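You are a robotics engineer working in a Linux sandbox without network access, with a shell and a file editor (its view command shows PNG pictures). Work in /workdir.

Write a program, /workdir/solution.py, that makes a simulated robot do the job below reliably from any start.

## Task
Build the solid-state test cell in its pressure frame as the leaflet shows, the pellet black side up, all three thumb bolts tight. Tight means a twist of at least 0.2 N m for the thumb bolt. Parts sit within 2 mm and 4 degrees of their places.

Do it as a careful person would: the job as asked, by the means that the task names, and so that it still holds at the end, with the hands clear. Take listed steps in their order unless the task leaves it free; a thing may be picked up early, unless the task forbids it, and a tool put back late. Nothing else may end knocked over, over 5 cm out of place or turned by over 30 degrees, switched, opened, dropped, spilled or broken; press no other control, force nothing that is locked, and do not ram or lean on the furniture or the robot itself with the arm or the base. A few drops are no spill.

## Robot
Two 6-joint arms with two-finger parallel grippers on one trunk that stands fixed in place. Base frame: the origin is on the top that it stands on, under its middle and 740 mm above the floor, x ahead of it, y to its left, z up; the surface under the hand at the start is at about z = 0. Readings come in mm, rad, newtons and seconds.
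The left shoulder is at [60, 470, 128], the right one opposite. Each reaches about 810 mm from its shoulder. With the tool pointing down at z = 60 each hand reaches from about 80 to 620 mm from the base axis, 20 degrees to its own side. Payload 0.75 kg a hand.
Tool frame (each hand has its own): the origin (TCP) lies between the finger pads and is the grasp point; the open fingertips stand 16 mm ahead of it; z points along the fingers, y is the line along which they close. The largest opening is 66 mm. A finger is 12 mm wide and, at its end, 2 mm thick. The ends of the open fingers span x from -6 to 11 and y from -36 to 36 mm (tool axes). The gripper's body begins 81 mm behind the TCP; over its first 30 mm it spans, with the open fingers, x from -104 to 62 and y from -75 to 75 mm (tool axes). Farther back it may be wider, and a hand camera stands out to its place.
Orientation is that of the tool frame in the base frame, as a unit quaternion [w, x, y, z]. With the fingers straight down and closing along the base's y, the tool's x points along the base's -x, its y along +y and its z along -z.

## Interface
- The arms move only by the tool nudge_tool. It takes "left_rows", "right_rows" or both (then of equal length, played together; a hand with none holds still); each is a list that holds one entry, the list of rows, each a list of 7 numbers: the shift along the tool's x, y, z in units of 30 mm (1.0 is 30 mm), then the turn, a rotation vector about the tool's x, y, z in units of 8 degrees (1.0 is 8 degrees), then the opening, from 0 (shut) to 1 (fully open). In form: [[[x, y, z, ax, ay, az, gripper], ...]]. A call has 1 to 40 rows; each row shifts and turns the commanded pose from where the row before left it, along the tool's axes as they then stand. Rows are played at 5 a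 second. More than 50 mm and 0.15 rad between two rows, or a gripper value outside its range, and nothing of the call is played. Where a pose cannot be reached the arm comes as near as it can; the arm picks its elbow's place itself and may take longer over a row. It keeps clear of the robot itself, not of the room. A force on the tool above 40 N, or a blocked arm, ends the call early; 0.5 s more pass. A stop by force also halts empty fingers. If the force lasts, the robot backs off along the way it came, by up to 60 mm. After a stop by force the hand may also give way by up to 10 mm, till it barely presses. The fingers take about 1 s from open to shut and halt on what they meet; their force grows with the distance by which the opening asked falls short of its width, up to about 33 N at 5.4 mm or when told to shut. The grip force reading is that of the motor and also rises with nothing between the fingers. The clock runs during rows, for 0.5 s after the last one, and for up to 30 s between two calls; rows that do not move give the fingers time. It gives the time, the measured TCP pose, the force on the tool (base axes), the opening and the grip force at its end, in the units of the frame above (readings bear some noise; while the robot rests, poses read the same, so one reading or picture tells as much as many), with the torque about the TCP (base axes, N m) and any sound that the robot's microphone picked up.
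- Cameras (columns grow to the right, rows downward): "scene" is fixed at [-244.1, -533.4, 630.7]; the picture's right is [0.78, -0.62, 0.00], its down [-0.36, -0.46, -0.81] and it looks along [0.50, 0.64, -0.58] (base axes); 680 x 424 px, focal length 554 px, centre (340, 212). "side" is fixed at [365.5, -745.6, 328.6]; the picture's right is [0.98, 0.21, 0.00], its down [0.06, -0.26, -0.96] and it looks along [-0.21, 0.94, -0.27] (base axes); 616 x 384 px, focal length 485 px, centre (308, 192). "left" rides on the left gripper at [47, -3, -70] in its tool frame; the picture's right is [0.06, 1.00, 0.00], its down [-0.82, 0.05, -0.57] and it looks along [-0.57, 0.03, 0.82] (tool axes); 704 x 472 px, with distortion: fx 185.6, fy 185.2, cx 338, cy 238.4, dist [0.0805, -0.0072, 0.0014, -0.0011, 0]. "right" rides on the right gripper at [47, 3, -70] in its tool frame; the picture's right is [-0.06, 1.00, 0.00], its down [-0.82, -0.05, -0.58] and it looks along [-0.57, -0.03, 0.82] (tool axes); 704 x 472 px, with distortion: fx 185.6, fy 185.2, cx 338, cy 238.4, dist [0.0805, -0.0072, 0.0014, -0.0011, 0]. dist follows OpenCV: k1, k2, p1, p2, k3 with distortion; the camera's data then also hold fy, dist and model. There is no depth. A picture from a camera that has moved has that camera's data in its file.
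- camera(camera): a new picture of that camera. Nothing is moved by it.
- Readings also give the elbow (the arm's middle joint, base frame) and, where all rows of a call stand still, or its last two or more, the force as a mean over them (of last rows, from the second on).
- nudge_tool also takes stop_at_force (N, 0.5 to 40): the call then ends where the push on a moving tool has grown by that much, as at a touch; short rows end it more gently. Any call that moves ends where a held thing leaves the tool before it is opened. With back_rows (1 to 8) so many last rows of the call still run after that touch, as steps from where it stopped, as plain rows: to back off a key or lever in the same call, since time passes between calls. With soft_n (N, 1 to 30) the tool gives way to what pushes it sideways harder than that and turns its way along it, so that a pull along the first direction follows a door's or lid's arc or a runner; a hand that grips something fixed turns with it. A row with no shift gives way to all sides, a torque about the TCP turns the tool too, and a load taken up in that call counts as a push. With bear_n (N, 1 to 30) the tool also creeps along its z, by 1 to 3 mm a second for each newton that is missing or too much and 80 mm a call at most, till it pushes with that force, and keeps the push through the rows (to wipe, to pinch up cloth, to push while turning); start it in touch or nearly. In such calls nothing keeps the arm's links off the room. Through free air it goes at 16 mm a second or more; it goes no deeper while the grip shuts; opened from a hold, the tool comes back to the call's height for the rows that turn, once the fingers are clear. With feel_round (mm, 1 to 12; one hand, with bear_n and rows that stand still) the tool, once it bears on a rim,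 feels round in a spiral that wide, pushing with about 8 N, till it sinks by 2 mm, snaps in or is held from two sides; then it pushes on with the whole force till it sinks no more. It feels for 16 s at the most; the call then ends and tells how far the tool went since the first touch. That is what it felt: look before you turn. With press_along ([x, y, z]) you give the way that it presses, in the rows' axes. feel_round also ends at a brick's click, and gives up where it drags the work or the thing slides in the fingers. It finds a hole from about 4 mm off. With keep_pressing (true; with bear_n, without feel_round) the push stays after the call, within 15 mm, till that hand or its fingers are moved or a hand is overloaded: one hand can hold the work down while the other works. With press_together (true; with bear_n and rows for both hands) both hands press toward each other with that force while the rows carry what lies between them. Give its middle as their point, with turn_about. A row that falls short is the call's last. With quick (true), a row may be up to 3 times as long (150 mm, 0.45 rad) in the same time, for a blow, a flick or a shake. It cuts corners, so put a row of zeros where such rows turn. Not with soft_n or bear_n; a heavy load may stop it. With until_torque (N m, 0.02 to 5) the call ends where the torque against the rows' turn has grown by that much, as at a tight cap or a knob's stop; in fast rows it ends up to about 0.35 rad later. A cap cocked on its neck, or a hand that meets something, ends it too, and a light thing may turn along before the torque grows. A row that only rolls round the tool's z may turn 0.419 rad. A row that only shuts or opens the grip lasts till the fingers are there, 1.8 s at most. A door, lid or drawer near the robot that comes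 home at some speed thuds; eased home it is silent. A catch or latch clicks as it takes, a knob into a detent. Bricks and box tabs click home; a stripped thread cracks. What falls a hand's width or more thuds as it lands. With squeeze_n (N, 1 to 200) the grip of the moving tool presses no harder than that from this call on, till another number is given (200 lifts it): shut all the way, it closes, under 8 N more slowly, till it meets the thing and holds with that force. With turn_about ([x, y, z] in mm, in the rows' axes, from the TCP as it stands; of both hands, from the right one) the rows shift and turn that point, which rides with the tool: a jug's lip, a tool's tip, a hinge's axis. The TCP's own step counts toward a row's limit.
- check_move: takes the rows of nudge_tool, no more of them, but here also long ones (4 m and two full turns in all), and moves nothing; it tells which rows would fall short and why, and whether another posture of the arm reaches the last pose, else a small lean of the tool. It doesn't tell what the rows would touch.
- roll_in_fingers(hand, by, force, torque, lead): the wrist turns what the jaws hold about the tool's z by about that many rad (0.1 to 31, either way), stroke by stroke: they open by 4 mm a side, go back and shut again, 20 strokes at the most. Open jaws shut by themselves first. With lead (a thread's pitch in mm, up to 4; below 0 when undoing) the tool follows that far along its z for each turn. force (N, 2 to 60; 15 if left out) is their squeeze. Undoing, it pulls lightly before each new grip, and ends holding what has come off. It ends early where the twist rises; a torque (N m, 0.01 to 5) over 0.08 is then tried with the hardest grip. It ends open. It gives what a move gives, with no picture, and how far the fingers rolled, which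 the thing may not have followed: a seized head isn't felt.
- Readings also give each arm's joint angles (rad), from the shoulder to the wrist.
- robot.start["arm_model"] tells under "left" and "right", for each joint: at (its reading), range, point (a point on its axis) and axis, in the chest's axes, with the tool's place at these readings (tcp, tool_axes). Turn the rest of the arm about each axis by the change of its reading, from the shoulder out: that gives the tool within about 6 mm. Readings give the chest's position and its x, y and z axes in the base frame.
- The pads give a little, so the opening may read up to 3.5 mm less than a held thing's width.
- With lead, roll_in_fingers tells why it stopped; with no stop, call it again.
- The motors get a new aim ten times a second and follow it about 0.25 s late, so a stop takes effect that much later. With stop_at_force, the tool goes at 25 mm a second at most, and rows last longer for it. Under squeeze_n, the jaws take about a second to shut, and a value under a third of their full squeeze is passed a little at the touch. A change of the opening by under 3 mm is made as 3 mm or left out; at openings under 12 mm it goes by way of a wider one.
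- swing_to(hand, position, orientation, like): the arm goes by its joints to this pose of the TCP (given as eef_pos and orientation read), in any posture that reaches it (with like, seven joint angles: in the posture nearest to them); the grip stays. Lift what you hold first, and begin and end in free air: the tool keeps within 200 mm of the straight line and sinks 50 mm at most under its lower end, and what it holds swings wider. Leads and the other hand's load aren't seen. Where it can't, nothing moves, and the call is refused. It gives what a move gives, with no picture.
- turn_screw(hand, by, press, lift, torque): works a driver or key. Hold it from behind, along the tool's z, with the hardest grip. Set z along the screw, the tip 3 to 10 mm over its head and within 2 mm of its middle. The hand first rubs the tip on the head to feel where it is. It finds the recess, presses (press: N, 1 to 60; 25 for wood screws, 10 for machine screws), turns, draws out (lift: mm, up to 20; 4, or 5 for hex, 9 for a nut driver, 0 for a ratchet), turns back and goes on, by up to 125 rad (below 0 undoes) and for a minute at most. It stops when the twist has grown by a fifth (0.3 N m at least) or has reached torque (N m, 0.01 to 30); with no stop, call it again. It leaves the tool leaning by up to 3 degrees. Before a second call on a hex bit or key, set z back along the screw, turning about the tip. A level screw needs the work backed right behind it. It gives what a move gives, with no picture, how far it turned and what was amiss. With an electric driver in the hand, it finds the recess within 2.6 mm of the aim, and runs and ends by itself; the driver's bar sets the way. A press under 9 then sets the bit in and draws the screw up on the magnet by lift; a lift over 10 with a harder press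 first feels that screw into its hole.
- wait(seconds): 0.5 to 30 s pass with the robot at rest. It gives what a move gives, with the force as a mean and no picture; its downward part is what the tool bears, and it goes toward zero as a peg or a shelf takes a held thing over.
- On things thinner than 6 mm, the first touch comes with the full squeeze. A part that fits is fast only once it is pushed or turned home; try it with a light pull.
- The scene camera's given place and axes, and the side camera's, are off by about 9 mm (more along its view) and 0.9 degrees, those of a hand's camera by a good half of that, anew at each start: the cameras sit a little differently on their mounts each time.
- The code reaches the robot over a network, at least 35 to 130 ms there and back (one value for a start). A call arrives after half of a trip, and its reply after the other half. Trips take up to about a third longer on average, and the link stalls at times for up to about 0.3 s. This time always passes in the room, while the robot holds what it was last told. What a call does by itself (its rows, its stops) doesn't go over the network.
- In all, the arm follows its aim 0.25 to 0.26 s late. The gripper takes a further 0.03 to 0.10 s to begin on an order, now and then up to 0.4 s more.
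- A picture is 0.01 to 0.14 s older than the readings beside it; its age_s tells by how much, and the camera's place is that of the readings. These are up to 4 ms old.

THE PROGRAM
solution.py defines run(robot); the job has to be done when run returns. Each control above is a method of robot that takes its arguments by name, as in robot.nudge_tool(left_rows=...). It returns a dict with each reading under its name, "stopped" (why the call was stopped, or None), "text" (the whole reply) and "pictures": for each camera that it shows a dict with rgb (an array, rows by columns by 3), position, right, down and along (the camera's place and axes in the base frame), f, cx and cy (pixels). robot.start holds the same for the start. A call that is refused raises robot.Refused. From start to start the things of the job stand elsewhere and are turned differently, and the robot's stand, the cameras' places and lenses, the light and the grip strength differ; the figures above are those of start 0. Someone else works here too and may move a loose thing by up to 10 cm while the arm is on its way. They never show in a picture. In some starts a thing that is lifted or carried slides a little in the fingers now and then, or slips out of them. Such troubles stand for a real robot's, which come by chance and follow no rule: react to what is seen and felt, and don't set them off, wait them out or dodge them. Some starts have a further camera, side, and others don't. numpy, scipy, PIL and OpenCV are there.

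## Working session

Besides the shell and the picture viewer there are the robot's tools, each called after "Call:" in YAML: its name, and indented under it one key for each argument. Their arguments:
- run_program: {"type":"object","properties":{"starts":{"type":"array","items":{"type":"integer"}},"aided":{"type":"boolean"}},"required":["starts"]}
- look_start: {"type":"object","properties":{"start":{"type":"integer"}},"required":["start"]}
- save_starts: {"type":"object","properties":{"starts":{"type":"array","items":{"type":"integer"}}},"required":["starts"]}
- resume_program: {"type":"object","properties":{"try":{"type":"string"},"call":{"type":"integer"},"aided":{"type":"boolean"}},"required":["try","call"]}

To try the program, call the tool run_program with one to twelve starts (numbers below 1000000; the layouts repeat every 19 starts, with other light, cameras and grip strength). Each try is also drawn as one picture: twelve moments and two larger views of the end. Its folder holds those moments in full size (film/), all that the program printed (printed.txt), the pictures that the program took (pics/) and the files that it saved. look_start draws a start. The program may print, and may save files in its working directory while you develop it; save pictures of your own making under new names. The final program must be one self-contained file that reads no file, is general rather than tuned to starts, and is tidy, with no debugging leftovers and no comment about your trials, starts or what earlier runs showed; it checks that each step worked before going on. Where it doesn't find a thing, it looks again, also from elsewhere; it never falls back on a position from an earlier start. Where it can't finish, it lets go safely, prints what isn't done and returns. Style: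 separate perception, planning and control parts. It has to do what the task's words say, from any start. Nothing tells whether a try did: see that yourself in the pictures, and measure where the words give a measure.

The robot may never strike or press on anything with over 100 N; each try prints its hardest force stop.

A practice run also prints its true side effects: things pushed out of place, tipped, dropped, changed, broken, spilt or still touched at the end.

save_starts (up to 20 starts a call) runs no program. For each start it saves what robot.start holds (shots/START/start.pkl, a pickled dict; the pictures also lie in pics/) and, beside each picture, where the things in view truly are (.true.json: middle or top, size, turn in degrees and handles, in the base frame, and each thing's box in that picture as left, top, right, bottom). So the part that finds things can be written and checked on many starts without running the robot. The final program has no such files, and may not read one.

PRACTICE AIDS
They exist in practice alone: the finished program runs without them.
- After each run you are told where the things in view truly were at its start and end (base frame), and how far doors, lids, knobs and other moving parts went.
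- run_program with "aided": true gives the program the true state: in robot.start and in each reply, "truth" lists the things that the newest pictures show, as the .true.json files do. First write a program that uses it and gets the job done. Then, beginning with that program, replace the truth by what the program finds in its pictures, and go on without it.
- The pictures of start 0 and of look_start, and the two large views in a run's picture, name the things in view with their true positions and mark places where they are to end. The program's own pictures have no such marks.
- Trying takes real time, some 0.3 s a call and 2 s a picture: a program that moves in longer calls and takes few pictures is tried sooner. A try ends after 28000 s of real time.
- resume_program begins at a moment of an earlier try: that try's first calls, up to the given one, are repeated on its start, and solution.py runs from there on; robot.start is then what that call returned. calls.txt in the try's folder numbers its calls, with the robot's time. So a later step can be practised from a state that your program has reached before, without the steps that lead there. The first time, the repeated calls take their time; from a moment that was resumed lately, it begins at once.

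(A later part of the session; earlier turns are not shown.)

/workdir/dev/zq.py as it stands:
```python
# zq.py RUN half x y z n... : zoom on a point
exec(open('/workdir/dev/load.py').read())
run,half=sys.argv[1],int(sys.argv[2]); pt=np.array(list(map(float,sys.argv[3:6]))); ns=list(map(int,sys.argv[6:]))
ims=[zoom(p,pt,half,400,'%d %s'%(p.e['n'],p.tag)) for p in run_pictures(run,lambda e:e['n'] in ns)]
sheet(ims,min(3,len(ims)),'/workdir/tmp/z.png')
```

```bash
cd /workdir; grep -n -E 'TAKE|SEAT|RECOVER|STOP|SOUND|found|GIVE' runs/028_start105/notes.txt | cut -c1-170 | sed -n 17,60p; grep -A22 'TAKE spacer' runs/028_start105/notes.txt | cut -c1-420 | head -75
```

```text
143: 649 TAKE black cap right 16 [76.81, -137.46, 0.0] 0
158: 704 SEAT black cap True
159: 704 TAKE spacer sleeve right 8 [322.19, -220.83, 8.0] 0
171: 771 SEAT spacer sleeve True
172: 771 TAKE spacer sleeve right 0 [365.09, -316.22, 8.0] 0
184: 823 SEAT spacer sleeve True
185: 823 TAKE spacer sleeve right 0 [343.84, -268.74, 8.0] 0
197: 875 SEAT spacer sleeve True
198: 875 TAKE pressure plate right 0 [189.28, -356.73, 0.0] 0
213: 936 SEAT pressure plate True
214: 936 TAKE thumb bolt right 25 [390.13, -249.89, 3.5] 0
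231:1012 SEAT thumb bolt True
232:1012 TAKE thumb bolt right 16 [364.37, -202.41, 3.5] 0
249:1079 SEAT thumb bolt True
250:1079 TAKE thumb bolt right 4 [411.03, -298.56, 3.5] 0
282:1210 SEAT thumb bolt False
283:1210 RECOVER the thumb bolt is not where it was
290:1232 found thumb bolt [299.82, -37.84, 13.29] tilt 0.0 yaw -36.84 middle [299.82, -37.84, 72.79] near [300.43, -36.12, 13.29]
291:1232 TAKE thumb bolt right 4 [299.82, -37.84, 13.29] 0
323:1348 SEAT thumb bolt False
324:1348 RECOVER the thumb bolt is not where it was
331:1370 found thumb bolt [299.38, -38.09, 13.31] tilt 0.0 yaw -36.77 middle [299.38, -38.09, 72.81] near [300.39, -36.18, 13.31]
332:1370 TAKE thumb bolt right 4 [299.38, -38.09, 13.31] 0
355:1469 SEAT thumb bolt False
356:1469 RECOVER the thumb bolt is not where it was
363:1491 found thumb bolt [299.47, -38.23, 12.84] tilt 0.0 yaw -36.87 middle [299.47, -38.23, 72.34] near [300.01, -36.8, 12.84]
364:1491 TAKE thumb bolt right 4 [299.47, -38.23, 12.84] 0
387:1591 SEAT thumb bolt False
388:1591 RECOVER the thumb bolt is not where it was
395:1613 found thumb bolt [299.24, -38.5, 13.32] tilt 0.0 yaw -36.9 middle [299.24, -38.5, 72.82] near [299.82, -37.11, 13.32]
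396:1613 TAKE thumb bolt right 4 [299.24, -38.5, 13.32] 0
428:1725 SEAT thumb bolt False
429:1725 RECOVER the thumb bolt is not where it was
436:1747 found thumb bolt [299.38, -38.51, 13.03] tilt 0.0 yaw -36.89 middle [299.38, -38.51, 72.53] near [300.14, -37.3, 13.03]
437:1747 TAKE thumb bolt right 4 [299.38, -38.51, 13.03] 0
469:1860 SEAT thumb bolt False
470:1860 RECOVER the thumb bolt is not where it was
477:1882 found thumb bolt [299.09, -38.99, 13.5] tilt 0.0 yaw -36.53 middle [299.09, -38.99, 73.0] near [300.3, -37.43, 13.5]
478:1882 TAKE thumb bolt right 4 [299.09, -38.99, 13.5] 0
527:2096 SEAT thumb bolt False
528:2096 RECOVER the thumb bolt is not where it was
534:2119 found thumb bolt [298.99, -38.89, 13.26] tilt 0.0 yaw -37.44 middle [298.99, -38.89, 72.76] near [300.23, -38.15, 13.26]
535:2119 TAKE thumb bolt right 4 [298.99, -38.89, 13.26] 0
558:2215 SEAT thumb bolt False
 704 TAKE spacer sleeve right 8 [322.19, -220.83, 8.0] 0
 732   loose #93 [0.86, -0.49, 0.77] 0.92 120 [0.18, 0.1, -0.05]
 738   loose #94 [-0.12, -0.2, 0.1] 0.87 120 
 740   loose #95 [0.73, 0.16, 0.55] 0.89 84 
 743   hold [14.06, 0.45, 88.43] 12.7 18.7
 751   held #96 [-0.2, -0.26, -0.32] [0.22, -0.37, -0.03] 0.79 99 z 39.16
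 751   base #96 [0.02, -0.6, -0.01, 0.25]
 765   feed 5.5 14 end -5.1(0.3,1.3)9N | -0.5(-0.5,0.3)2 1.9(-0.9,-0.3)-2 4.4(1.0,1.0)0 4.1(0.8,0.8)0 1.3(-0.1,-0.5)-1 1.4(-0.0,-0.3)-0 0.2(0.6,0.4)-1 -0.4(-0.0,0.1)1 -1.0(-0.3,0.7)0 -3.1(-0.6,0.3)-0 -4.0(-0.2,0.1)-1 -4.9(0.0,0.8)6 -5.1(0.2,1.1)5 -5.1(0.3,1.3)9
 765   held #97 [0.27, -0.08, -0.1] [0.08, 0.25, -0.01] 0.89 62 z 15.97
 765   base #97 [0.13, 0.28, -0.03, -0.06]
 771   base #98 [-0.39, -0.54, -0.19, 0.15]
 771   fitted spacer sleeve [-39.53, -22.49, 15.26] 0.29 0.82 120
 771 SEAT spacer sleeve True
 771 TAKE spacer sleeve right 0 [365.09, -316.22, 8.0] 0
 778   loose #99 [1.55, -0.23, 0.57] 0.96 120 [0.34, 0.1, -0.07]
 786   loose #100 [0.14, -0.22, 0.56] 0.84 120 
 790   loose #101 [-0.3, 0.15, 0.2] 0.87 79 
 793   hold [2.46, -0.02, 88.2] 13.0 19.0
 800   held #102 [-0.72, -0.03, -0.09] [-0.05, -0.46, -0.0] 0.73 111 z 34.11
 800   base #102 [0.68, 0.88, 0.59, -0.16]
 816   feed 5.5 16 end -5.6(-0.5,0.2)7N | -0.7(-1.1,-2.2)1 0.6(-0.5,-0.9)-1 4.3(-0.3,-0.6)-1 3.0(-0.6,-0.9)-0 2.0(0.5,0.6)0 3.5(-0.3,-0.7)-2 1.7(-0.4,-0.9)-1 0.9(-0.5,-0.9)-1 -0.4(-0.1,-0.4)1 -1.0(-0.6,-1.1)-0 -1.0(-0.7,-1.2)-1 -3.7(-1.2,-1.2)-1 -3.8(-0.8,-0.6)1 -5.5(-0.7,-0.6)4 -5.6(-0.4,0.1)4 -5.6(-0.5,0.2)7
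 816   held #103 [0.47, -0.22, -0.16] [0.17, 0.21, 0.0] 0.77 87 z 16.1
 816   base #103 [-0.07, -0.42, 0.24, -0.01]
 823   base #104 [-0.02, 0.07, 0.11, 0.1]
 823   fitted spacer sleeve [-0.42, 44.45, 15.67] 0.3 0.82 130
 823 SEAT spacer sleeve True
 823 TAKE spacer sleeve right 0 [343.84, -268.74, 8.0] 0
 829   loose #105 [1.25, 0.17, 0.7] 0.93 120 [0.29, 0.11, -0.06]
 835   loose #106 [-0.22, -0.51, 0.22] 0.95 120 
 839   loose #107 [0.09, -0.42, 0.48] 0.89 77 
 842   hold [3.1, 0.27, 86.63] 13.0 18.6
 849   held #108 [-1.02, -0.19, -0.34] [0.21, -0.82, 0.0] 0.89 110 z 39.28
 849   base #108 [0.22, 0.36, -0.06, -0.08]
 868   feed 5.5 21 end -5.2(-0.3,0.1)8N | 1.5(-0.2,-3.3)1 1.5(0.5,-1.4)-1 2.9(0.7,-1.1)-2 2.9(1.4,0.8)-0 3.0(-0.6,-0.4)-1 3.1(-0.6,-0.4)-1 3.2(0.3,0.4)0 3.2(0.3,0.4)0 1.6(0.2,-0.6)0 1.1(0.0,0.2)0 0.3(-0.2,-0.4)0 0.2(0.1,-0.1)0 -1.2(-0.2,-0.4)1 -1.3(-0.2,-0.5)-0 -2.2(0.4,-0.6)1 -2.6(0.4,-0.6)1 -4.2(0.2,-0.7)1 -4.4(-0.1,-0.1)0 -5.3(-0.3,0.1)7 -5.3(-0.3,0.1)7 -5.2(-0.3,0.1)8
 868   held #109 [0.38, -0.12, 0.24] [0.12, 0.35, -0.0] 0.86 87 z 15.43
 868   base #109 [0.19, -0.17, -0.32, 0.02]
 875   base #110 [-0.31, 0.04, -0.02, -0.02]
 875   fitted spacer sleeve [39.09, -23.06, 15.37] 0.32 0.96 130
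 875 SEAT spacer sleeve True
 875 TAKE pressure plate right 0 [189.28, -356.73, 0.0] 0
 880   loose #111 [2.21, 0.4, 0.73] 0.77 174 [-0.37, -0.3, -0.73]
 885   loose #112 [0.17, -0.04, 0.23] 0.76 123 
 887   loose #113 [-0.49, 0.29, -0.5] 0.86 93 
 890   hold [1.56, 0.18, 34.33] 17.0 32.8
 898   held #114 [-6.36, -0.31, -0.79] [0.38, -15.96, -0.01] 0.86 91 z 122.08
 898   base #114 [-0.46, -0.52, -0.63, 0.04]
 914   feed 5.5 14 end 0.3(0.3,0.3)10N | 2.8(-2.5,1.6)-2 1.5(-1.8,0.8)1 1.6(-1.1,0.4)-1 5.5(0.2,-0.3)-4 0.7(-0.1,-0.3)3 5.7(-0.3,0.5)-3 0.5(-0.3,0.2)4 7.3(-0.6,-0.1)-4 6.1(0.7,1.6)-2 3.3(-0.0,0.5)-0 2.4(0.1,-0.4)-2 1.0(0.1,-0.6)-0 0.5(0.0,-0.3)-1 0.3(0.3,0.3)10
 914   held #115 [3.99, 0.15, 0.67] [-0.2, 9.89, -0.31] 0.86 92 z 105.98
 914   base #115 [0.55, -0.06, -0.27, 0.12]
```

```bash
cd /workdir; sed -n 198,231p runs/028_start105/notes.txt | cut -c1-520; python3 dev/zq.py 028_start105 110 275 0 80 114 115 116 117 118 119; cat runs/028_start105/printed.txt | tail -5
```

```text
 875 TAKE pressure plate right 0 [189.28, -356.73, 0.0] 0
 880   loose #111 [2.21, 0.4, 0.73] 0.77 174 [-0.37, -0.3, -0.73]
 885   loose #112 [0.17, -0.04, 0.23] 0.76 123 
 887   loose #113 [-0.49, 0.29, -0.5] 0.86 93 
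 890   hold [1.56, 0.18, 34.33] 17.0 32.8
 898   held #114 [-6.36, -0.31, -0.79] [0.38, -15.96, -0.01] 0.86 91 z 122.08
 898   base #114 [-0.46, -0.52, -0.63, 0.04]
 914   feed 5.5 14 end 0.3(0.3,0.3)10N | 2.8(-2.5,1.6)-2 1.5(-1.8,0.8)1 1.6(-1.1,0.4)-1 5.5(0.2,-0.3)-4 0.7(-0.1,-0.3)3 5.7(-0.3,0.5)-3 0.5(-0.3,0.2)4 7.3(-0.6,-0.1)-4 6.1(0.7,1.6)-2 3.3(-0.0,0.5)-0 2.4(0.1,-0.4)-2 1.0(0.1,-0.6)-0 0.5(0.0,-0.3)-1 0.3(0.3,0.3)10
 914   held #115 [3.99, 0.15, 0.67] [-0.2, 9.89, -0.31] 0.86 92 z 105.98
 914   base #115 [0.55, -0.06, -0.27, 0.12]
 929   feed 5.5 14 end -3.5(0.3,0.4)8N | 0.0(-3.8,-1.8)-4 0.7(-1.1,0.5)-3 1.0(0.6,0.9)-2 2.9(-0.5,-1.0)-2 1.7(0.3,0.3)-1 0.5(0.2,0.2)-1 4.7(-0.5,-0.4)-3 -0.3(-0.2,-0.8)-2 1.5(-0.2,-1.1)-3 1.1(0.7,0.2)-1 -3.0(0.2,0.4)5 -2.7(-0.1,0.2)1 -3.1(-0.6,-0.9)0 -3.5(0.3,0.4)8
 929   held #116 [1.64, -0.21, 0.5] [0.0, 2.3, 0.09] 0.81 94 z 102.45
 929   base #116 [-0.17, -0.38, -0.26, -0.02]
 936   base #117 [0.77, 0.43, 0.17, 0.12]
 936   fitted pressure plate [0.15, -0.86, 102.23] 0.5 0.68 168
 936 SEAT pressure plate True
 936 TAKE thumb bolt right 25 [390.13, -249.89, 3.5] 0
 944   loose #118 [1.11, -0.75, -0.98] 0.61 114 [0.03, 0.06, -0.01]
 950   loose #119 [0.88, 0.99, 0.63] 0.59 120 
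 955   loose #120 [-1.21, 0.4, 0.44] 0.72 99 
 957   hold [52.35, 0.24, 116.65] 24.8 17.7
 967   held #121 [-0.28, 1.39, 0.17] [-0.88, -0.21, 0.41] 0.78 111 z 133.27
 969   held #122 [-0.34, 0.01, 0.17] [-0.04, -0.17, 0.02] 0.87 111 z 133.82
 969   tip #122 [2.73, 0.0, -1.32]
 972   base #122 None
 972   fitted pressure plate [0.45, -2.66, 100.78] 0.06 0.66 131
1006   feed 100.7 34 end -101.3(1.6,0.5)4N | 4.9(1.9,-1.5)1 2.1(1.8,-1.2)-0 2.5(0.7,1.2)0 2.0(-0.3,-0.0)-1 1.8(-0.3,-0.0)1 -0.8(-0.3,-0.1)0 -1.3(1.3,-0.1)1 -0.9(1.6,-0.2)2 -4.1(1.3,-0.5)0 -4.6(1.1,-0.5)1 -4.5(1.1,-0.5)0 -7.3(0.9,0.6)0 -8.0(-0.0,0.6)1 -9.6(-0.2,0.4)0 -9.9(-0.8,0.4)-0 -12.2(-1.0,-1.1)-1 -13.1(0.7,-0.3)0 -12.8(0.8,-0.4)1 -16.5(0.7,-0.4)0 -17.5(0.4,0.5)1 -18.9(0.3,0.1)0 -87.3(0.5,0.9)0 -89.1(0.6,0.4)0 -91.9(0.7,0.6)-0 -92.4(1.6,0.4)0 -93.6(1.1,0.9)1 -95.8(0.9,0.5)0 -96.1(0.9,0.5)0 -97.3(0.4,-0.3)1 -97.
1006   held #123 [-0.85, -0.03, 0.29] [0.04, -0.19, -0.02] 0.96 41 z 13.8
1006   base #123 None
1006   fitted pressure plate [1.39, -0.78, 100.73] 0.24 0.52 130
1012   base #124 None
1012   fitted pressure plate [0.83, -1.86, 100.87] 0.13 0.61 118
1012   fitted thumb bolt [-39.62, -24.53, 13.62] 0.06 0.82 62
1012 SEAT thumb bolt True
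trouble: the thumb bolt is not where it was
trouble: the thumb bolt is not where it was
trouble: the thumb bolt is not where it was
trouble: the thumb bolt is not where it was
Stopped because the thumb bolt is not where it was. Not done: fit the thumb bolt, tighten a thumb bolt, tighten a thumb bolt, tighten a thumb bolt.
```

View /workdir/tmp/z.png

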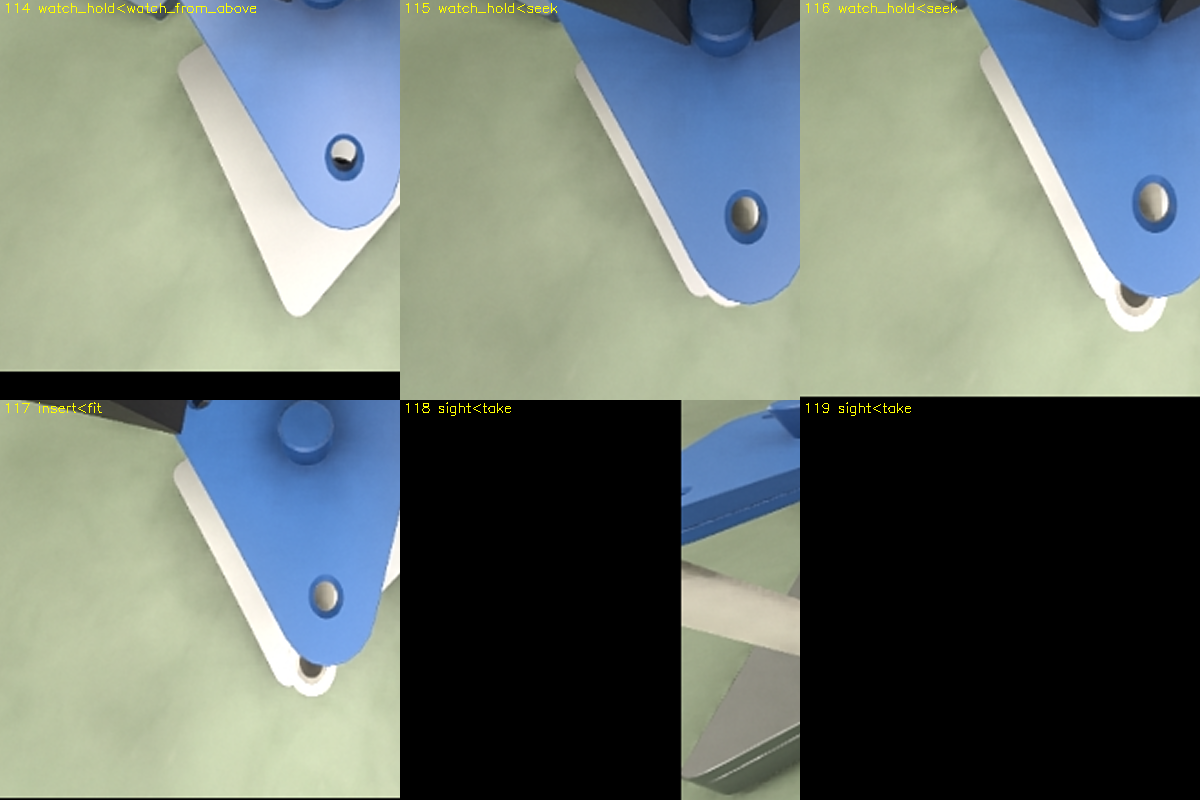

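```bash
cd /workdir; cat dev/an45.py | head -50; cat src/60_search.py | sed -n 200,353p
```

```text
exec(open('/workdir/dev/load.py').read())
K={k.name:k for k in vars(Kinds).values() if isinstance(k,Kind)}
def world_of(e):
    w=World(); w.base=Pose(*e['base'])
    for n,p,R,f in e['things']:
        t=Thing(K[n],Pose(p,R)); t.fitted=w.base.inverse()@t.pose if f else None; w.things.append(t)
    for s,(p,R) in zip((RACK,TRAY,LEAFLET),e['fixtures']): w.fixtures[s]=Pose(p,R)
    return w
if __name__=='__main__':
  for run,ns in (('025_start59',range(104,117)),('025_start64',range(40,52))):
    for p in run_pictures(run,lambda e:e['n'] in ns and e['hold']):
        w=world_of(p.e); k=K[p.e['hold'][0]]; th=[t for t in w.things if t.kind is k and t.fitted is None][0]
        h=Hold(th,Pose(*p.e['hold'][1:]),0.85,None); f=see_held(p,h,w); print(run,p.e['n'],k.name,(p.tool@h.pose).change_to(f.pose)*[1,1,1,57,57,57],round(f.support,2))
  for run in sorted(glob.glob('runs/02[235]_start*/log.pkl')):
    run=run.split('/')[1]; L=pickle.load(open(f'runs/{run}/log.pkl','rb')); L=L[0] if isinstance(L,tuple) else L
    j=[e['n'] for e in L if e['step']=='steel jacket' and e['tag'].startswith('insert')][-1:]
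    pp=[e['n'] for e in L if e['step']=='pellet' and (e['tag'].startswith('insert') or e['tag'].startswith('visit<look_round'))][-3:]
    out=[]
    for q in run_pictures(run,lambda e:e['n'] in j+pp):
        w=world_of(q.e); mates=[t for t in w.things if t.kind is Kinds.body]+[t for t in w.things if t.kind is Kinds.jacket and t.fitted]
        base=see_base(q,w) or w.base
        fit=see_fitted(q,mates,base@mates[0].fitted,w,None,0.7); top=(base@Pose(at_height(base.local(fit.pose.p),71.))).p
        out.append('%s%d:%d'%(q.e['step'][-6:-5].upper()+q.tag[0],q.e['n'],shows_pellet(q,top)))
    if out: print(run,*out)
        chart = Chart(pictures, floor + middle[2], region, solids, floor)
        if shape.height > 4 * shape.radius:
            points, tangents = shape.outline(rest.local(middle + 1000.0 * UP))
            poses += [place @ rest for place in chart.places((rest.apply(points) - middle, tangents @ rest.R.T), 360 * DEG, 6)]
        else:
            yaws = np.arange(0, 360, 20 if rest.tilt < 170 * DEG else 360) * DEG
            poses += [Pose(spot.p, rot_z(yaw)) @ rest for spot in chart.spots(shape.radius + 4, 2) for yaw in yaws]
    return recognise_best(pictures, shape, poses, solids)


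def best_of(fits):
    return max(fits, key=lambda fit: fit.support, default=Fit(None))


def orient(pictures, pose, period, marks):
    """Of the turns that leave an outline the same, the one at which its marks (shape, place on it) show."""
    def worth(turned):
        places = [(shape, turned @ Pose(place)) for shape, place in marks]
        return sum(examine(best_views(pictures, *mark, 3), *mark, slack=2.5).support for mark in places)

    return max((Pose(pose.p, pose.R @ rot_z(turn)) for turn in np.arange(0.0, 2 * np.pi - 0.01, period)), key=worth)


def search_leaflet(pictures, solids):
    """The foot of the leaflet is a long bright edge; its sides tell where along that line it stands."""
    look, fits = LOOKS[LEAFLET], []
    for foot in Chart(pictures, look.level, TABLE).places(look.edge, look.period, 20):
        foot = Pose(foot.p, foot.R @ rot_z(np.pi if foot.R[:, 0] @ foot.p < 0 else 0.0))
        if len(fits) < 9 and look.likeness(best_views(pictures, LEAFLET, foot, 3), foot) > 0.5:
            fits += [recognise(pictures, LEAFLET, foot @ Pose([0, along, 0]), solids, 25.0) for along in (0, -45, 45)]
    return best_of(fits)


def spot_base(pictures):
    """Sightings (picture, fit) of the base that agree, in pictures whose poses may be some degrees off."""
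    found = []
    for picture in pictures:
        chart = Chart([picture], BASE_TOP, around(picture.camera.p, 280.0))
        for pose in chart.places(joined([BASE.edges, RECESS.edges]), 90 * DEG, 2):
            fit = fit_pose(picture, BASE, pose, [15.0] * 3 + [0.06] * 3, 8.0, tries=2)
            recess = fit_pose(picture, RECESS, fit.pose, [0.8] * 3 + [0.001] * 3)
            if fit.support > 0.75 and fit.points > 90 and recess.support > 0.6 and fit.pose.tilt < 12 * DEG:
                found.append((picture, fit))
    groups = [[(picture, fit) for picture, fit in found if apart(fit.pose.p, other.pose.p) < 70] for _, other in found]
    group = max(groups, key=lambda group: sum(fit.support ** 4 * fit.points for _, fit in group), default=[])
    for _, fit in group:
        turn = fit.pose.yaw - group[0][1].pose.yaw
        fit.pose = Pose(fit.pose.p, fit.pose.R @ rot_z(wrap(turn, 90 * DEG) - turn))
    return group


def tool_doubt(tool, spreads):
    """Covariance of a pose, from spreads along and about the axes of a tool."""
    turn = np.kron(np.eye(2), tool.R)
    return turn @ np.diag(np.square(spreads)) @ turn.T


def see_loose(picture, thing, place, world, search, height_doubt):
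    """Fits a part that rests near a place."""
    shape, slack = thing.kind.shape, max(3.0, 0.7 * search)
    doubt = [slack, slack, height_doubt, 0.001, 0.001, 0.08 if shape is PLATE or place.fallen else 0.001]
    return fit_pose(picture, shape, place, doubt, search, world.blockers(place.p, [thing]))


def pivoted(tool, pose, angle):
    """A held part's pose after it has swung between the pads."""
    pivot, turn = tool.apply(PINCH), rotation(tool.R[:, 1] * angle)
    return Pose(pivot + turn @ (pose.p - pivot), turn @ pose.R)


def see_held(picture, hold, world):
    """Fits the part in the fingers, which may have slid or pivoted between the pads."""
    shape, expected = hold.kind.shape, picture.tool @ hold.anchor
    blockers, spin = world.blockers(expected.p, [hold.thing]), 0.02 if shape is PLATE else 0.012
    fit = fit_pose(picture, shape, expected, tool_doubt(picture.tool, [1.0, 0.8, 0.7, 0.012, 0.012, spin]), 3.0, blockers)
    if fit.support < hold.support - 0.12:
        slide = 0.4 if hold.kind.thin else 3.0
        doubt = tool_doubt(picture.tool, [slide, 1.0, slide, 0.02, 0.08, spin])
        starts = [pivoted(picture.tool, expected.shifted(-UP * sunk * slide), angle)
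                  for sunk in (0.0, 2.0, 4.0) for angle in (0.0, -0.1, 0.1)]
        slid = best_of(fit_pose(picture, shape, start, doubt, 2.0 * slide, blockers) for start in starts)
        fit = slid if slid.support > fit.support + 0.1 else fit
    return fit


def shows_ring(picture, pose):
    return LOOKS[RING].likeness([picture], pose) > 0.5


def shows_pellet(picture, top):
    """The bore ends in plain black at this point. Empty, it shows its brown wall or the bright piston."""
    sight = top - picture.camera.p
    beyond = np.clip(22.0 * np.hypot(sight[0], sight[1]) / -sight[2] - 1.5, 0.0, 4.2)
    lightness, _, yellowness = tint(picture, circle(1.0, top[2], top + beyond * unit(at_height(sight, 0.0)))[0])
    rim = circle(13.4, Kinds.body.seat + BODY.height, top)[0]
    return lightness < tint(picture, rim)[0] - 0.95 and yellowness < 0.025


def shank_contrast(picture, bolt, angles):
    """How much a held bolt's shank stands out from what lies beside it, where its end would be at these swings."""
    poses = [pivoted(picture.tool, picture.tool @ bolt, angle) for angle in angles]
    ends = picture.project(np.array([pose.apply(2.7 * unit(pose.local(picture.camera.p) * [1, 1, 0])) for pose in poses]))
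    pose = picture.tool @ bolt
    tip, further, beside = picture.project(np.array([pose.p, pose.apply(15.0 * UP), pose.p + 3.0 * picture.tool.R[:, 1]]))
    along, half = unit(tip - further), np.linalg.norm(beside - tip)
    sides = np.r_[-half - 3, -half - 2, np.linspace(-0.7, 0.7, 7) * half, half + 2, half + 3]
    grid = tip + ((ends - tip) @ along)[:, None, None] * along + sides[:, None] * along[::-1] * [1, -1]
    strip = cv2.remap(picture.colours, grid.astype(np.float32), None, cv2.INTER_LINEAR)
    left = strip[:, :2].mean(axis=1, keepdims=True)
    inside, across = strip[:, 2:-2] - left, strip[:, -2:].mean(axis=1, keepdims=True) - left
    share = np.clip((inside * across).sum(axis=2, keepdims=True) / (np.square(across).sum(axis=2, keepdims=True) + 1e-6), 0, 1)
    contrast = np.sqrt(np.square(inside - share * across).sum(axis=2).mean(axis=1))
    return np.minimum(contrast / (0.5 * strip[:, :, 0].mean(axis=1) + 40), 0.25)


def see_bolt_tip(pictures, bolt):
    """A held bolt's pose in the tool's frame, swung so that it ends where the pictures show its tip."""
    angles, ramp = np.arange(-11.0, 11.1, 0.25) * DEG, np.linspace(0.3, 1.0, 12)
    contrast = np.mean([shank_contrast(picture, bolt, angles) for picture in pictures], axis=0)
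    drop = np.correlate(contrast, np.r_[ramp, 0.0, -ramp[::-1]], "valid") / ramp.sum()
    angles = angles[len(ramp):-len(ramp)]
    best = np.argmax(drop * np.exp(-(angles / (10 * DEG)) ** 2))
    return pivoted(Pose(CENTRE), bolt, angles[best]) if drop[best] > 0.06 else bolt


def in_front(picture, world, point, hold, without):
    """What may hide things near a point, the held part included."""
    if hold is None:
        return world.blockers(point, without)
    return world.blockers(point, without + [hold.thing]) + [(hold.kind.shape, picture.tool @ hold.pose)]


def see_base(picture, world, hold=None):
    """The base as it lies in this picture, or None where it is hidden. Raises Missing where it has gone."""
    blockers = in_front(picture, world, world.base.p, hold, [BASE])
    doubt = reading_doubt(picture, world.base.p, 1.5, 0.003) + np.diag(np.square([0, 0, 0, 0, 0, 0.01]))
    fit = fit_pose(picture, BASE, world.base, doubt, 4.0, blockers)
    if fit.points > 30 and fit.support < 0.6:
        fit = fit_pose(picture, BASE, world.base, doubt + np.diag(np.square([8, 8, 0, 0, 0, 0.08])), 15.0, blockers)
    if fit.points > 60 and fit.support < 0.4:
        raise Missing(BASE)
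    return fit.pose if fit.points > 30 and fit.support > 0.6 else None


@lru_cache
def joint_shape(first, second=None):
    return first.shape if second is None else first.shape.under(second.shape, second.seat - first.seat)


def see_fitted(picture, things, expected, world, hold, slack):
    """Fits a part that sits in the frame, or two that sit in one another."""
    shape = joint_shape(*(thing.kind for thing in things))
    doubt = [slack, slack, 0.3 * slack, 0.003 * slack, 0.003 * slack, 0.015 if shape is PLATE else 0.001]
    return fit_pose(picture, shape, expected, doubt, 1.0 + slack, in_front(picture, world, expected.p, hold, things))
```

```bash
cd /workdir; cat src/30_picture.py; grep -h -A12 'TAKE pressure' runs/02[3578]_start*/notes.txt | grep ' held ' | cut -c1-100
```

```text
# =====================================================================
# Perception: pictures and the fitting of outlines
# =====================================================================

EDGE_COLOURS = np.array([[0.333, 0.333, 0.333], [-1.6, 1.6, 0.0], [0.6, 0.6, -1.2]], np.float32)

# Corners of the finger on the +y side, from its pad's plane, in tool axes.
FINGER_HULL = np.array([[-1.8, 0.0, 16.0], [7.3, 0.0, 16.0], [8.0, 1.3, 16.0], [-22.0, 5.5, -42.0], [22.0, 5.5, -42.0],
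                        [-22.0, 30.0, -42.0], [22.0, 30.0, -42.0], [-22.0, 7.0, -66.0], [22.0, 7.0, -66.0],
                        [-22.0, 30.0, -66.0], [22.0, 30.0, -66.0]])


def camera_pose(data):
    axes = np.array([data["right"], data["down"], data["along"]], float).T
    return Pose(data["position"], Rotation.from_matrix(axes).as_matrix())


class Picture:
    """A hand camera's picture, with the best known pose of the tool and of the camera on it."""

    def __init__(self, data, angles, tool, mount, opening):
        self.rgb = data["rgb"]
        self.size = np.array(self.rgb.shape[1::-1])
        self.focal = np.array([data["f"], data["fy"]], float)
        self.centre = np.array([data["cx"], data["cy"]], float)
        self.distortion = np.array(data["dist"], float)
        self.angles, self.tool, self.mount, self.opening = angles, tool, mount, opening
        self.masked = np.zeros(self.rgb.shape[:2], np.uint8)

    @property
    @lru_cache(maxsize=5)
    def colours(self):
        """Lightness and two colour differences, smoothed against the grain."""
        colours = cv2.transform(self.rgb.astype(np.float32), EDGE_COLOURS)
        return cv2.merge([cv2.GaussianBlur(plane, (0, 0), blur) for plane, blur in zip(cv2.split(colours), (0.5, 0.9, 0.9))])

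    @property
    def camera(self):
        return self.tool @ self.mount

    def pixels(self, local):
        """Pixels of points given in the camera's axes; far outside for points out of view."""
        flat = local[..., :2] / np.maximum(local[..., 2:], 1e-3)
        x, y = flat[..., :1], flat[..., 1:]
        r2 = np.minimum(x * x + y * y, 6.0)
        k1, k2, p1, p2, _ = self.distortion
        skew = np.concatenate([2 * p1 * x * y + p2 * (r2 + 2 * x * x), p1 * (r2 + 2 * y * y) + 2 * p2 * x * y], -1)
        bent = flat * (1 + k1 * r2 + k2 * r2 * r2) + np.where(r2 < 6.0, skew, 0.0)
        return np.clip(bent * self.focal + self.centre, -5000, 5000)

    def project(self, points):
        return self.pixels(self.camera.local(points))

    def mask_fingers(self):
        self.masked[:] = 0
        for side in (1, -1):
            corners = (FINGER_HULL + [0, self.opening / 2, 0]) * [1, side, 1]
            share = np.linspace(0, 1, 7)[:, None, None, None]
            local = self.mount.local((corners[:, None] * share + corners[None] * (1 - share)).reshape(-1, 3))
            outline = self.pixels(local[local[:, 2] > 5]).astype(np.int32)
            cv2.fillConvexPoly(self.masked, cv2.convexHull(outline), 1)
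        self.masked = cv2.dilate(self.masked, np.ones((5, 5), np.uint8))

    def unexplained(self, solids, floor):
        """A mask without the known solids; of those that carry things at this height, only the outline is left out."""
        mask = 1 - self.masked
        for shape, pose in solids:
            pixels = self.project(pose.apply(shape.surface))
            pixels = pixels[np.all((pixels > -60) & (pixels < self.size + 60), axis=1)].astype(np.int32)
            if len(pixels) > 2:
                cv2.polylines(mask, [cv2.convexHull(pixels)], True, 0, 9)
                if abs(pose.p[2] + shape.height - floor) > 0.6:
                    cv2.fillConvexPoly(mask, cv2.convexHull(pixels), 0)
        return mask

    def shows(self, pixels):
        inside = np.all((pixels > 3) & (pixels < self.size - 4), axis=-1)
        index = np.where(inside[..., None], pixels + 0.5, 0).astype(int)
        return inside & (self.masked[index[..., 1], index[..., 0]] == 0)

    def normals(self, points, tangents):
        pixels = self.project(points)
        return pixels, unit(self.project(points + 0.1 * tangents) - pixels)[..., ::-1] * [1, -1]

    def nearest_edges(self, pixels, normals, reach):
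        """For each pixel, the offset along its normal to a strong edge nearby, and that edge's worth."""
        steps = np.arange(-reach - 1, reach + 1.01, 0.5)
        line = pixels[:, None] + steps[None, :, None] * normals[:, None]
        profile = sum(cv2.remap(self.colours, (line + side * normals[:, None, ::-1] * [1, -1]).astype(np.float32),
                                None, cv2.INTER_CUBIC, borderMode=cv2.BORDER_REPLICATE) for side in (-1, 0, 1)) / 3
        slope = np.linalg.norm(profile[:, 2:] - profile[:, :-2], axis=2)
        slope /= 0.5 * profile[:, :, 0].mean(axis=1, keepdims=True) + 40
        before, here, after = slope[:, :-2], slope[:, 1:-1], slope[:, 2:]
        offsets = steps[2:-2] + np.clip(0.25 * (before - after) / np.minimum(before - 2 * here + after, -1e-9), -1, 1)
        strength = np.where((here >= before) & (here > after), here, 0.0)
        best = (np.minimum(strength, 0.3) * np.exp(-(offsets / reach) ** 2)).argmax(axis=1)
        rows = np.arange(len(best))
        return offsets[rows, best], np.clip((strength[rows, best] - 0.03) / 0.08, 0, 1)

    def best_shifts(self, pixels, normals, reach, count=1):
        """The pixel shifts at which an outline lies best on the picture's edges."""
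        low = np.maximum(pixels.min(axis=0).astype(int) - reach - 6, 0)
        high = np.minimum(pixels.max(axis=0).astype(int) + reach + 7, self.size)
        window = np.s_[low[1]:high[1], low[0]:high[0]]
        soft = cv2.GaussianBlur(self.colours[window], (0, 0), 0.9)
        scale = (self.masked[window] == 0)[:, :, None] / (4 * soft[:, :, :1] + 320)
        gx, gy = cv2.Sobel(soft, -1, 1, 0) * scale, cv2.Sobel(soft, -1, 0, 1) * scale
        xx, xy, yy = (np.pad((a * b).sum(axis=2), reach + 1) for a, b in ((gx, gx), (gx, gy), (gy, gy)))
        score = np.zeros((2 * reach + 1, 2 * reach + 1), np.float32)
        for (u, v), (nx, ny) in zip(np.round(pixels).astype(int) - low + 1, normals):
            near = np.s_[v:v + 2 * reach + 1, u:u + 2 * reach + 1]
            across = np.abs(nx * nx * xx[near] + 2 * nx * ny * xy[near] + ny * ny * yy[near])
            along = np.abs(xx[near] + yy[near] - across)
            score += np.clip(np.sqrt(across) - np.sqrt(along), -0.02, 0.07)
        rows, columns = np.nonzero(score == cv2.dilate(score, np.ones((5, 5), np.uint8)))
        order = np.argsort(-score[rows, columns])[:count]
        return np.c_[columns[order], rows[order]] - reach


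class Fit:
    """A pose found in a picture. support: the share of the expected outline that lies on edges."""

    def __init__(self, pose, support=0.0, points=0, information=None):
        self.pose, self.support, self.points, self.information = pose, support, points, information


def visible_outline(picture, shape, pose, blockers=()):
    eye = picture.camera.p
    points, tangents = shape.outline(pose.local(eye))
    points, tangents = pose.apply(points), tangents @ pose.R.T
    seen = picture.shows(picture.project(points))
    for other, place in blockers:
        seen &= ~other.hides(place.local(points), place.local(eye), -1.0)
    return points[seen], tangents[seen]


def refine_pose(picture, shape, start, expected, doubt, blockers, reaches):
    """Draws an outline onto the nearby edges. doubt: covariance of the pose about the expected one."""
    pose, prior = start, np.linalg.inv(doubt)
    for reach in reaches:
        points, tangents = visible_outline(picture, shape, pose, blockers)
        if len(points) < 8:
            return Fit(pose)
        pixels, normals = picture.normals(points, tangents)
        offsets, worth = picture.nearest_edges(pixels, normals, reach)
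        edges, own = pixels + normals * offsets[:, None], pose.local(points)
        slopes = np.stack([((picture.project(points + 0.1 * axis) - pixels) * normals).sum(axis=1) / 0.1
                           for axis in np.eye(3)], axis=1)
        jacobian = np.c_[slopes, np.cross(points - pose.p, slopes)]
        for round_ in range(4):
            errors = ((picture.project(pose.apply(own)) - edges) * normals).sum(axis=1)
            weights = worth / (1 + (errors / max(0.8, 0.6 * reach * 0.7 ** round_)) ** 2) ** 2 / 0.6 ** 2
            information = jacobian.T @ (jacobian * weights[:, None])
            pull = jacobian.T @ (weights * errors) + prior @ expected.change_to(pose)
            pose = pose.varied(-np.linalg.solve(information + prior, pull))
    agreed = float((worth * np.exp(-(errors / 0.9) ** 4)).sum())
    return Fit(pose, agreed / len(points), len(points), information)


def fit_pose(picture, shape, expected, doubt, search=0.0, blockers=(), tries=3):
    """Finds a shape within about search mm of where it is expected."""
    doubt = np.diag(np.square(doubt)) if np.ndim(doubt) == 1 else doubt
    points, tangents = visible_outline(picture, shape, expected, blockers)
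    if len(points) < 8:
        return Fit(expected)
    if not search:
        return refine_pose(picture, shape, expected, expected, doubt, blockers, (3, 2, 2))
    pixels, normals = picture.normals(points, tangents)
    middle = points.mean(axis=0)
    slopes = np.array([picture.project(middle + axis) - picture.project(middle) for axis in np.eye(3)]).T
    spread = doubt[:3, :3] @ slopes.T @ np.linalg.inv(slopes @ doubt[:3, :3] @ slopes.T + 1e-3 * np.eye(2))
    reach = int(np.clip(search * np.abs(slopes).max(), 3, 60))
    shifts = list(picture.best_shifts(pixels, normals, reach, tries)) + [np.zeros(2)] * (tries > 2)
    fits = [refine_pose(picture, shape, expected.shifted(spread @ shift), expected, doubt, blockers,
                        (6, 4, 3, 2, 2) if shape.radius > 40 else (3, 2, 2)) for shift in shifts]
    return max(fits, key=lambda fit: fit.support * min(1.0, fit.points / (0.7 * len(points))))
1561   held #183 [0.22, 0.06, -0.14] [-0.25, 0.2, -0.26] 0.84 95 z 121.72
1580   held #184 [-0.09, 0.08, -0.0] [-0.1, -0.11, -0.22] 0.85 95 z 100.94
 877   held #120 [0.05, -0.1, -0.03] [-0.21, -0.21, 0.39] 0.86 105 z 122.32
 893   held #121 [0.11, 0.14, -0.1] [-0.39, 0.29, -0.09] 0.87 105 z 101.39
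 993   held #134 [0.02, 0.15, 0.08] [-0.1, 0.04, -0.29] 0.71 126 z 16.09
1030   held #138 [0.02, 0.07, 0.11] [-0.06, -0.25, -0.03] 0.83 87 z 124.71
1043   held #139 [0.05, -0.03, 0.05] [0.01, 0.25, 0.12] 0.85 87 z 100.78
1296   held #179 [0.17, 0.0, -0.18] [-0.08, 0.17, -0.18] 0.85 94 z 121.3
1310   held #180 [0.01, 0.04, 0.02] [-0.12, 0.05, -0.34] 0.86 94 z 101.19
 845 STOP stopped in row 8 (right hand): the held thing left the tool; the commanded pose is now the
 845 RECOVER the right arm was stopped: stopped in row 8 (right hand): the held thing left the tool;
 881 STOP stopped in row 5 (right hand): the held thing left the tool; the commanded pose is now the
 881 RECOVER the right arm was stopped: stopped in row 5 (right hand): the held thing left the tool;
 923   held #128 [0.03, 0.06, 0.03] [0.24, 0.03, 0.14] 0.81 111 z 123.52
 933   held #129 [0.01, -0.02, 0.08] [0.02, -0.01, 0.03] 0.79 111 z 100.67
 898   held #116 [0.13, 0.19, -0.13] [0.13, 0.15, 0.12] 0.81 136 z 122.58
 914   held #117 [0.14, 0.05, -0.05] [-0.03, 0.3, 0.01] 0.81 136 z 101.19
 906   held #110 [-0.71, 0.03, 0.91] [0.1, -0.7, -0.02] 0.66 141 z 17.93
 931 RECOVER the right hand is held back by something
 951 RECOVER the right hand is held back by something
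 993 RECOVER the right hand is held back by something
1031 RECOVER the right hand is held back by something
1091   held #132 [-0.48, 0.14, -0.11] [-0.12, -1.64, 0.04] 0.6 95 z 119.14
1109   held #133 [0.74, 0.01, -1.28] [-0.25, -0.31, -0.93] 0.83 94 z 101.05
 955   held #118 [0.21, -0.04, -0.01] [0.35, -0.1, 0.21] 0.79 118 z 114.51
 968   held #119 [0.26, 0.06, -0.1] [0.27, 0.5, 0.34] 0.78 117 z 101.13
 935   held #126 [-0.17, 0.04, 0.11] [-0.02, -0.26, -0.31] 0.71 105 z 16.18
 966   held #130 [0.13, 0.1, -0.22] [-0.38, -0.05, -0.48] 0.82 100 z 123.08
 982   held #131 [0.07, 0.03, -0.05] [-0.1, 0.03, -0.01] 0.81 100 z 101.11
1147   held #148 [0.04, 0.17, -0.02] [-0.24, 0.07, -0.09] 0.77 118 z 17.28
1187   held #152 [0.1, 0.03, 0.06] [0.05, 0.36, -0.17] 0.81 100 z 123.9
1201   held #153 [0.13, -0.06, -0.1] [-0.11, 0.2, -0.1] 0.8 100 z 100.79
 788   held #114 [0.04, 0.01, 0.11] [-0.08, 0.15, 0.06] 0.75 134 z 123.17
 801   held #115 [-0.03, 0.09, -0.04] [-0.33, -0.06, 0.07] 0.75 134 z 100.79
 924   held #120 [0.21, -0.11, -0.16] [0.29, 0.15, -0.01] 0.88 97 z 121.56
 935   held #121 [0.06, -0.04, -0.02] [0.13, 0.15, 0.09] 0.89 96 z 100.72
1176   held #144 [-0.4, -0.14, 0.39] [-0.15, -0.65, -0.27] 0.74 119 z 17.79
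1216   held #148 [0.11, 0.08, -0.08] [0.27, -0.21, -0.04] 0.81 128 z 122.77
1229   held #149 [-0.2, -0.01, -0.03] [0.06, -0.49, 0.08] 0.82 128 z 101.36
 860   held #120 [-0.05, 0.0, -0.12] [-0.02, -0.04, -0.06] 0.79 133 z 119.55
 873   held #121 [-0.22, 0.02, -0.09] [-0.14, -0.54, 0.16] 0.79 133 z 100.85
 924   held #127 [0.18, -0.07, 2.74] [-0.04, -0.1, -3.62] 0.82 105 z 120.56
 937   held #128 [0.03, 0.0, 0.02] [-0.02, 0.13, -0.13] 0.81 103 z 101.03
 898   held #114 [-6.36, -0.31, -0.79] [0.38, -15.96, -0.01] 0.86 91 z 122.08
 914   held #115 [3.99, 0.15, 0.67] [-0.2, 9.89, -0.31] 0.86 92 z 105.98
 929   held #116 [1.64, -0.21, 0.5] [0.0, 2.3, 0.09] 0.81 94 z 102.45
 992   held #123 [0.01, -0.08, -0.29] [-0.47, 0.0, -0.11] 0.7 146 z 17.25
1033   held #127 [0.0, -0.01, 0.01] [-0.47, -0.13, -0.17] 0.72 137 z 123.79
1049   held #128 [0.14, 0.02, -0.01] [0.13, 0.27, -0.01] 0.72 137 z 100.9
 935   held #120 [0.03, -0.01, -0.03] [-0.34, -0.06, 0.47] 0.83 107 z 123.83
 950   held #121 [0.14, 0.24, -0.14] [-0.65, 0.47, -0.05] 0.81 107 z 101.05
 980   held #122 [-0.06, 0.02, 0.08] [-0.22, -0.12, -0.23] 0.79 138 z 15.73
1020   held #126 [0.15, -0.07, 0.09] [-0.13, -0.12, 0.27] 0.78 125 z 123.84
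1034   held #127 [-0.06, -0.02, 0.0] [0.01, -0.17, 0.16] 0.77 126 z 100.76
 914   held #120 [0.07, 0.03, -0.07] [-0.03, -0.01, -0.05] 0.81 121 z 16.14
 952   held #124 [0.1, -0.02, -0.03] [0.11, -0.11, 0.06] 0.85 123 z 120.99
 965   held #125 [-0.06, -0.07, -0.04] [0.18, -0.17, 0.15] 0.85 123 z 100.94
 893 STOP stopped in row 6 (right hand): the held thing left the tool; the commanded pose is now the
 893 RECOVER the right arm was stopped: stopped in row 6 (right hand): the held thing left the tool;
 941   held #127 [0.03, 0.04, 0.2] [0.22, -0.26, 0.18] 0.68 135 z 124.16
 955   held #128 [0.02, 0.01, 0.01] [0.01, 0.05, -0.0] 0.7 135 z 100.22
1040   held #128 [-0.09, -0.09, -0.33] [0.2, -0.09, -0.07] 0.87 95 z 120.16
1052   held #129 [-0.29, 0.0, 0.08] [-0.03, -0.49, -0.13] 0.84 95 z 100.76
 903   held #116 [-0.37, 0.05, 0.1] [-0.03, -0.53, 0.19] 0.81 111 z 17.37
 937   held #120 [0.16, -0.15, 0.13] [0.2, -0.07, 0.35] 0.82 110 z 120.0
 950   held #121 [-0.02, -0.14, -0.04] [0.36, -0.03, 0.09] 0.81 109 z 100.93
 933   held #118 [0.41, 0.01, -0.39] [0.16, 0.08, -0.0] 0.8 113 z 122.44
 949   held #119 [0.03, 0.0, 0.0] [-0.09, -0.0, 0.01] 0.79 113 z 101.05
 868   held #121 [0.12, 0.04, 0.06] [0.12, 0.1, -0.03] 0.85 101 z 124.88
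 876   held #122 [-0.02, -0.0, 0.02] [0.07, -0.03, 0.0] 0.85 101 z 101.04
```

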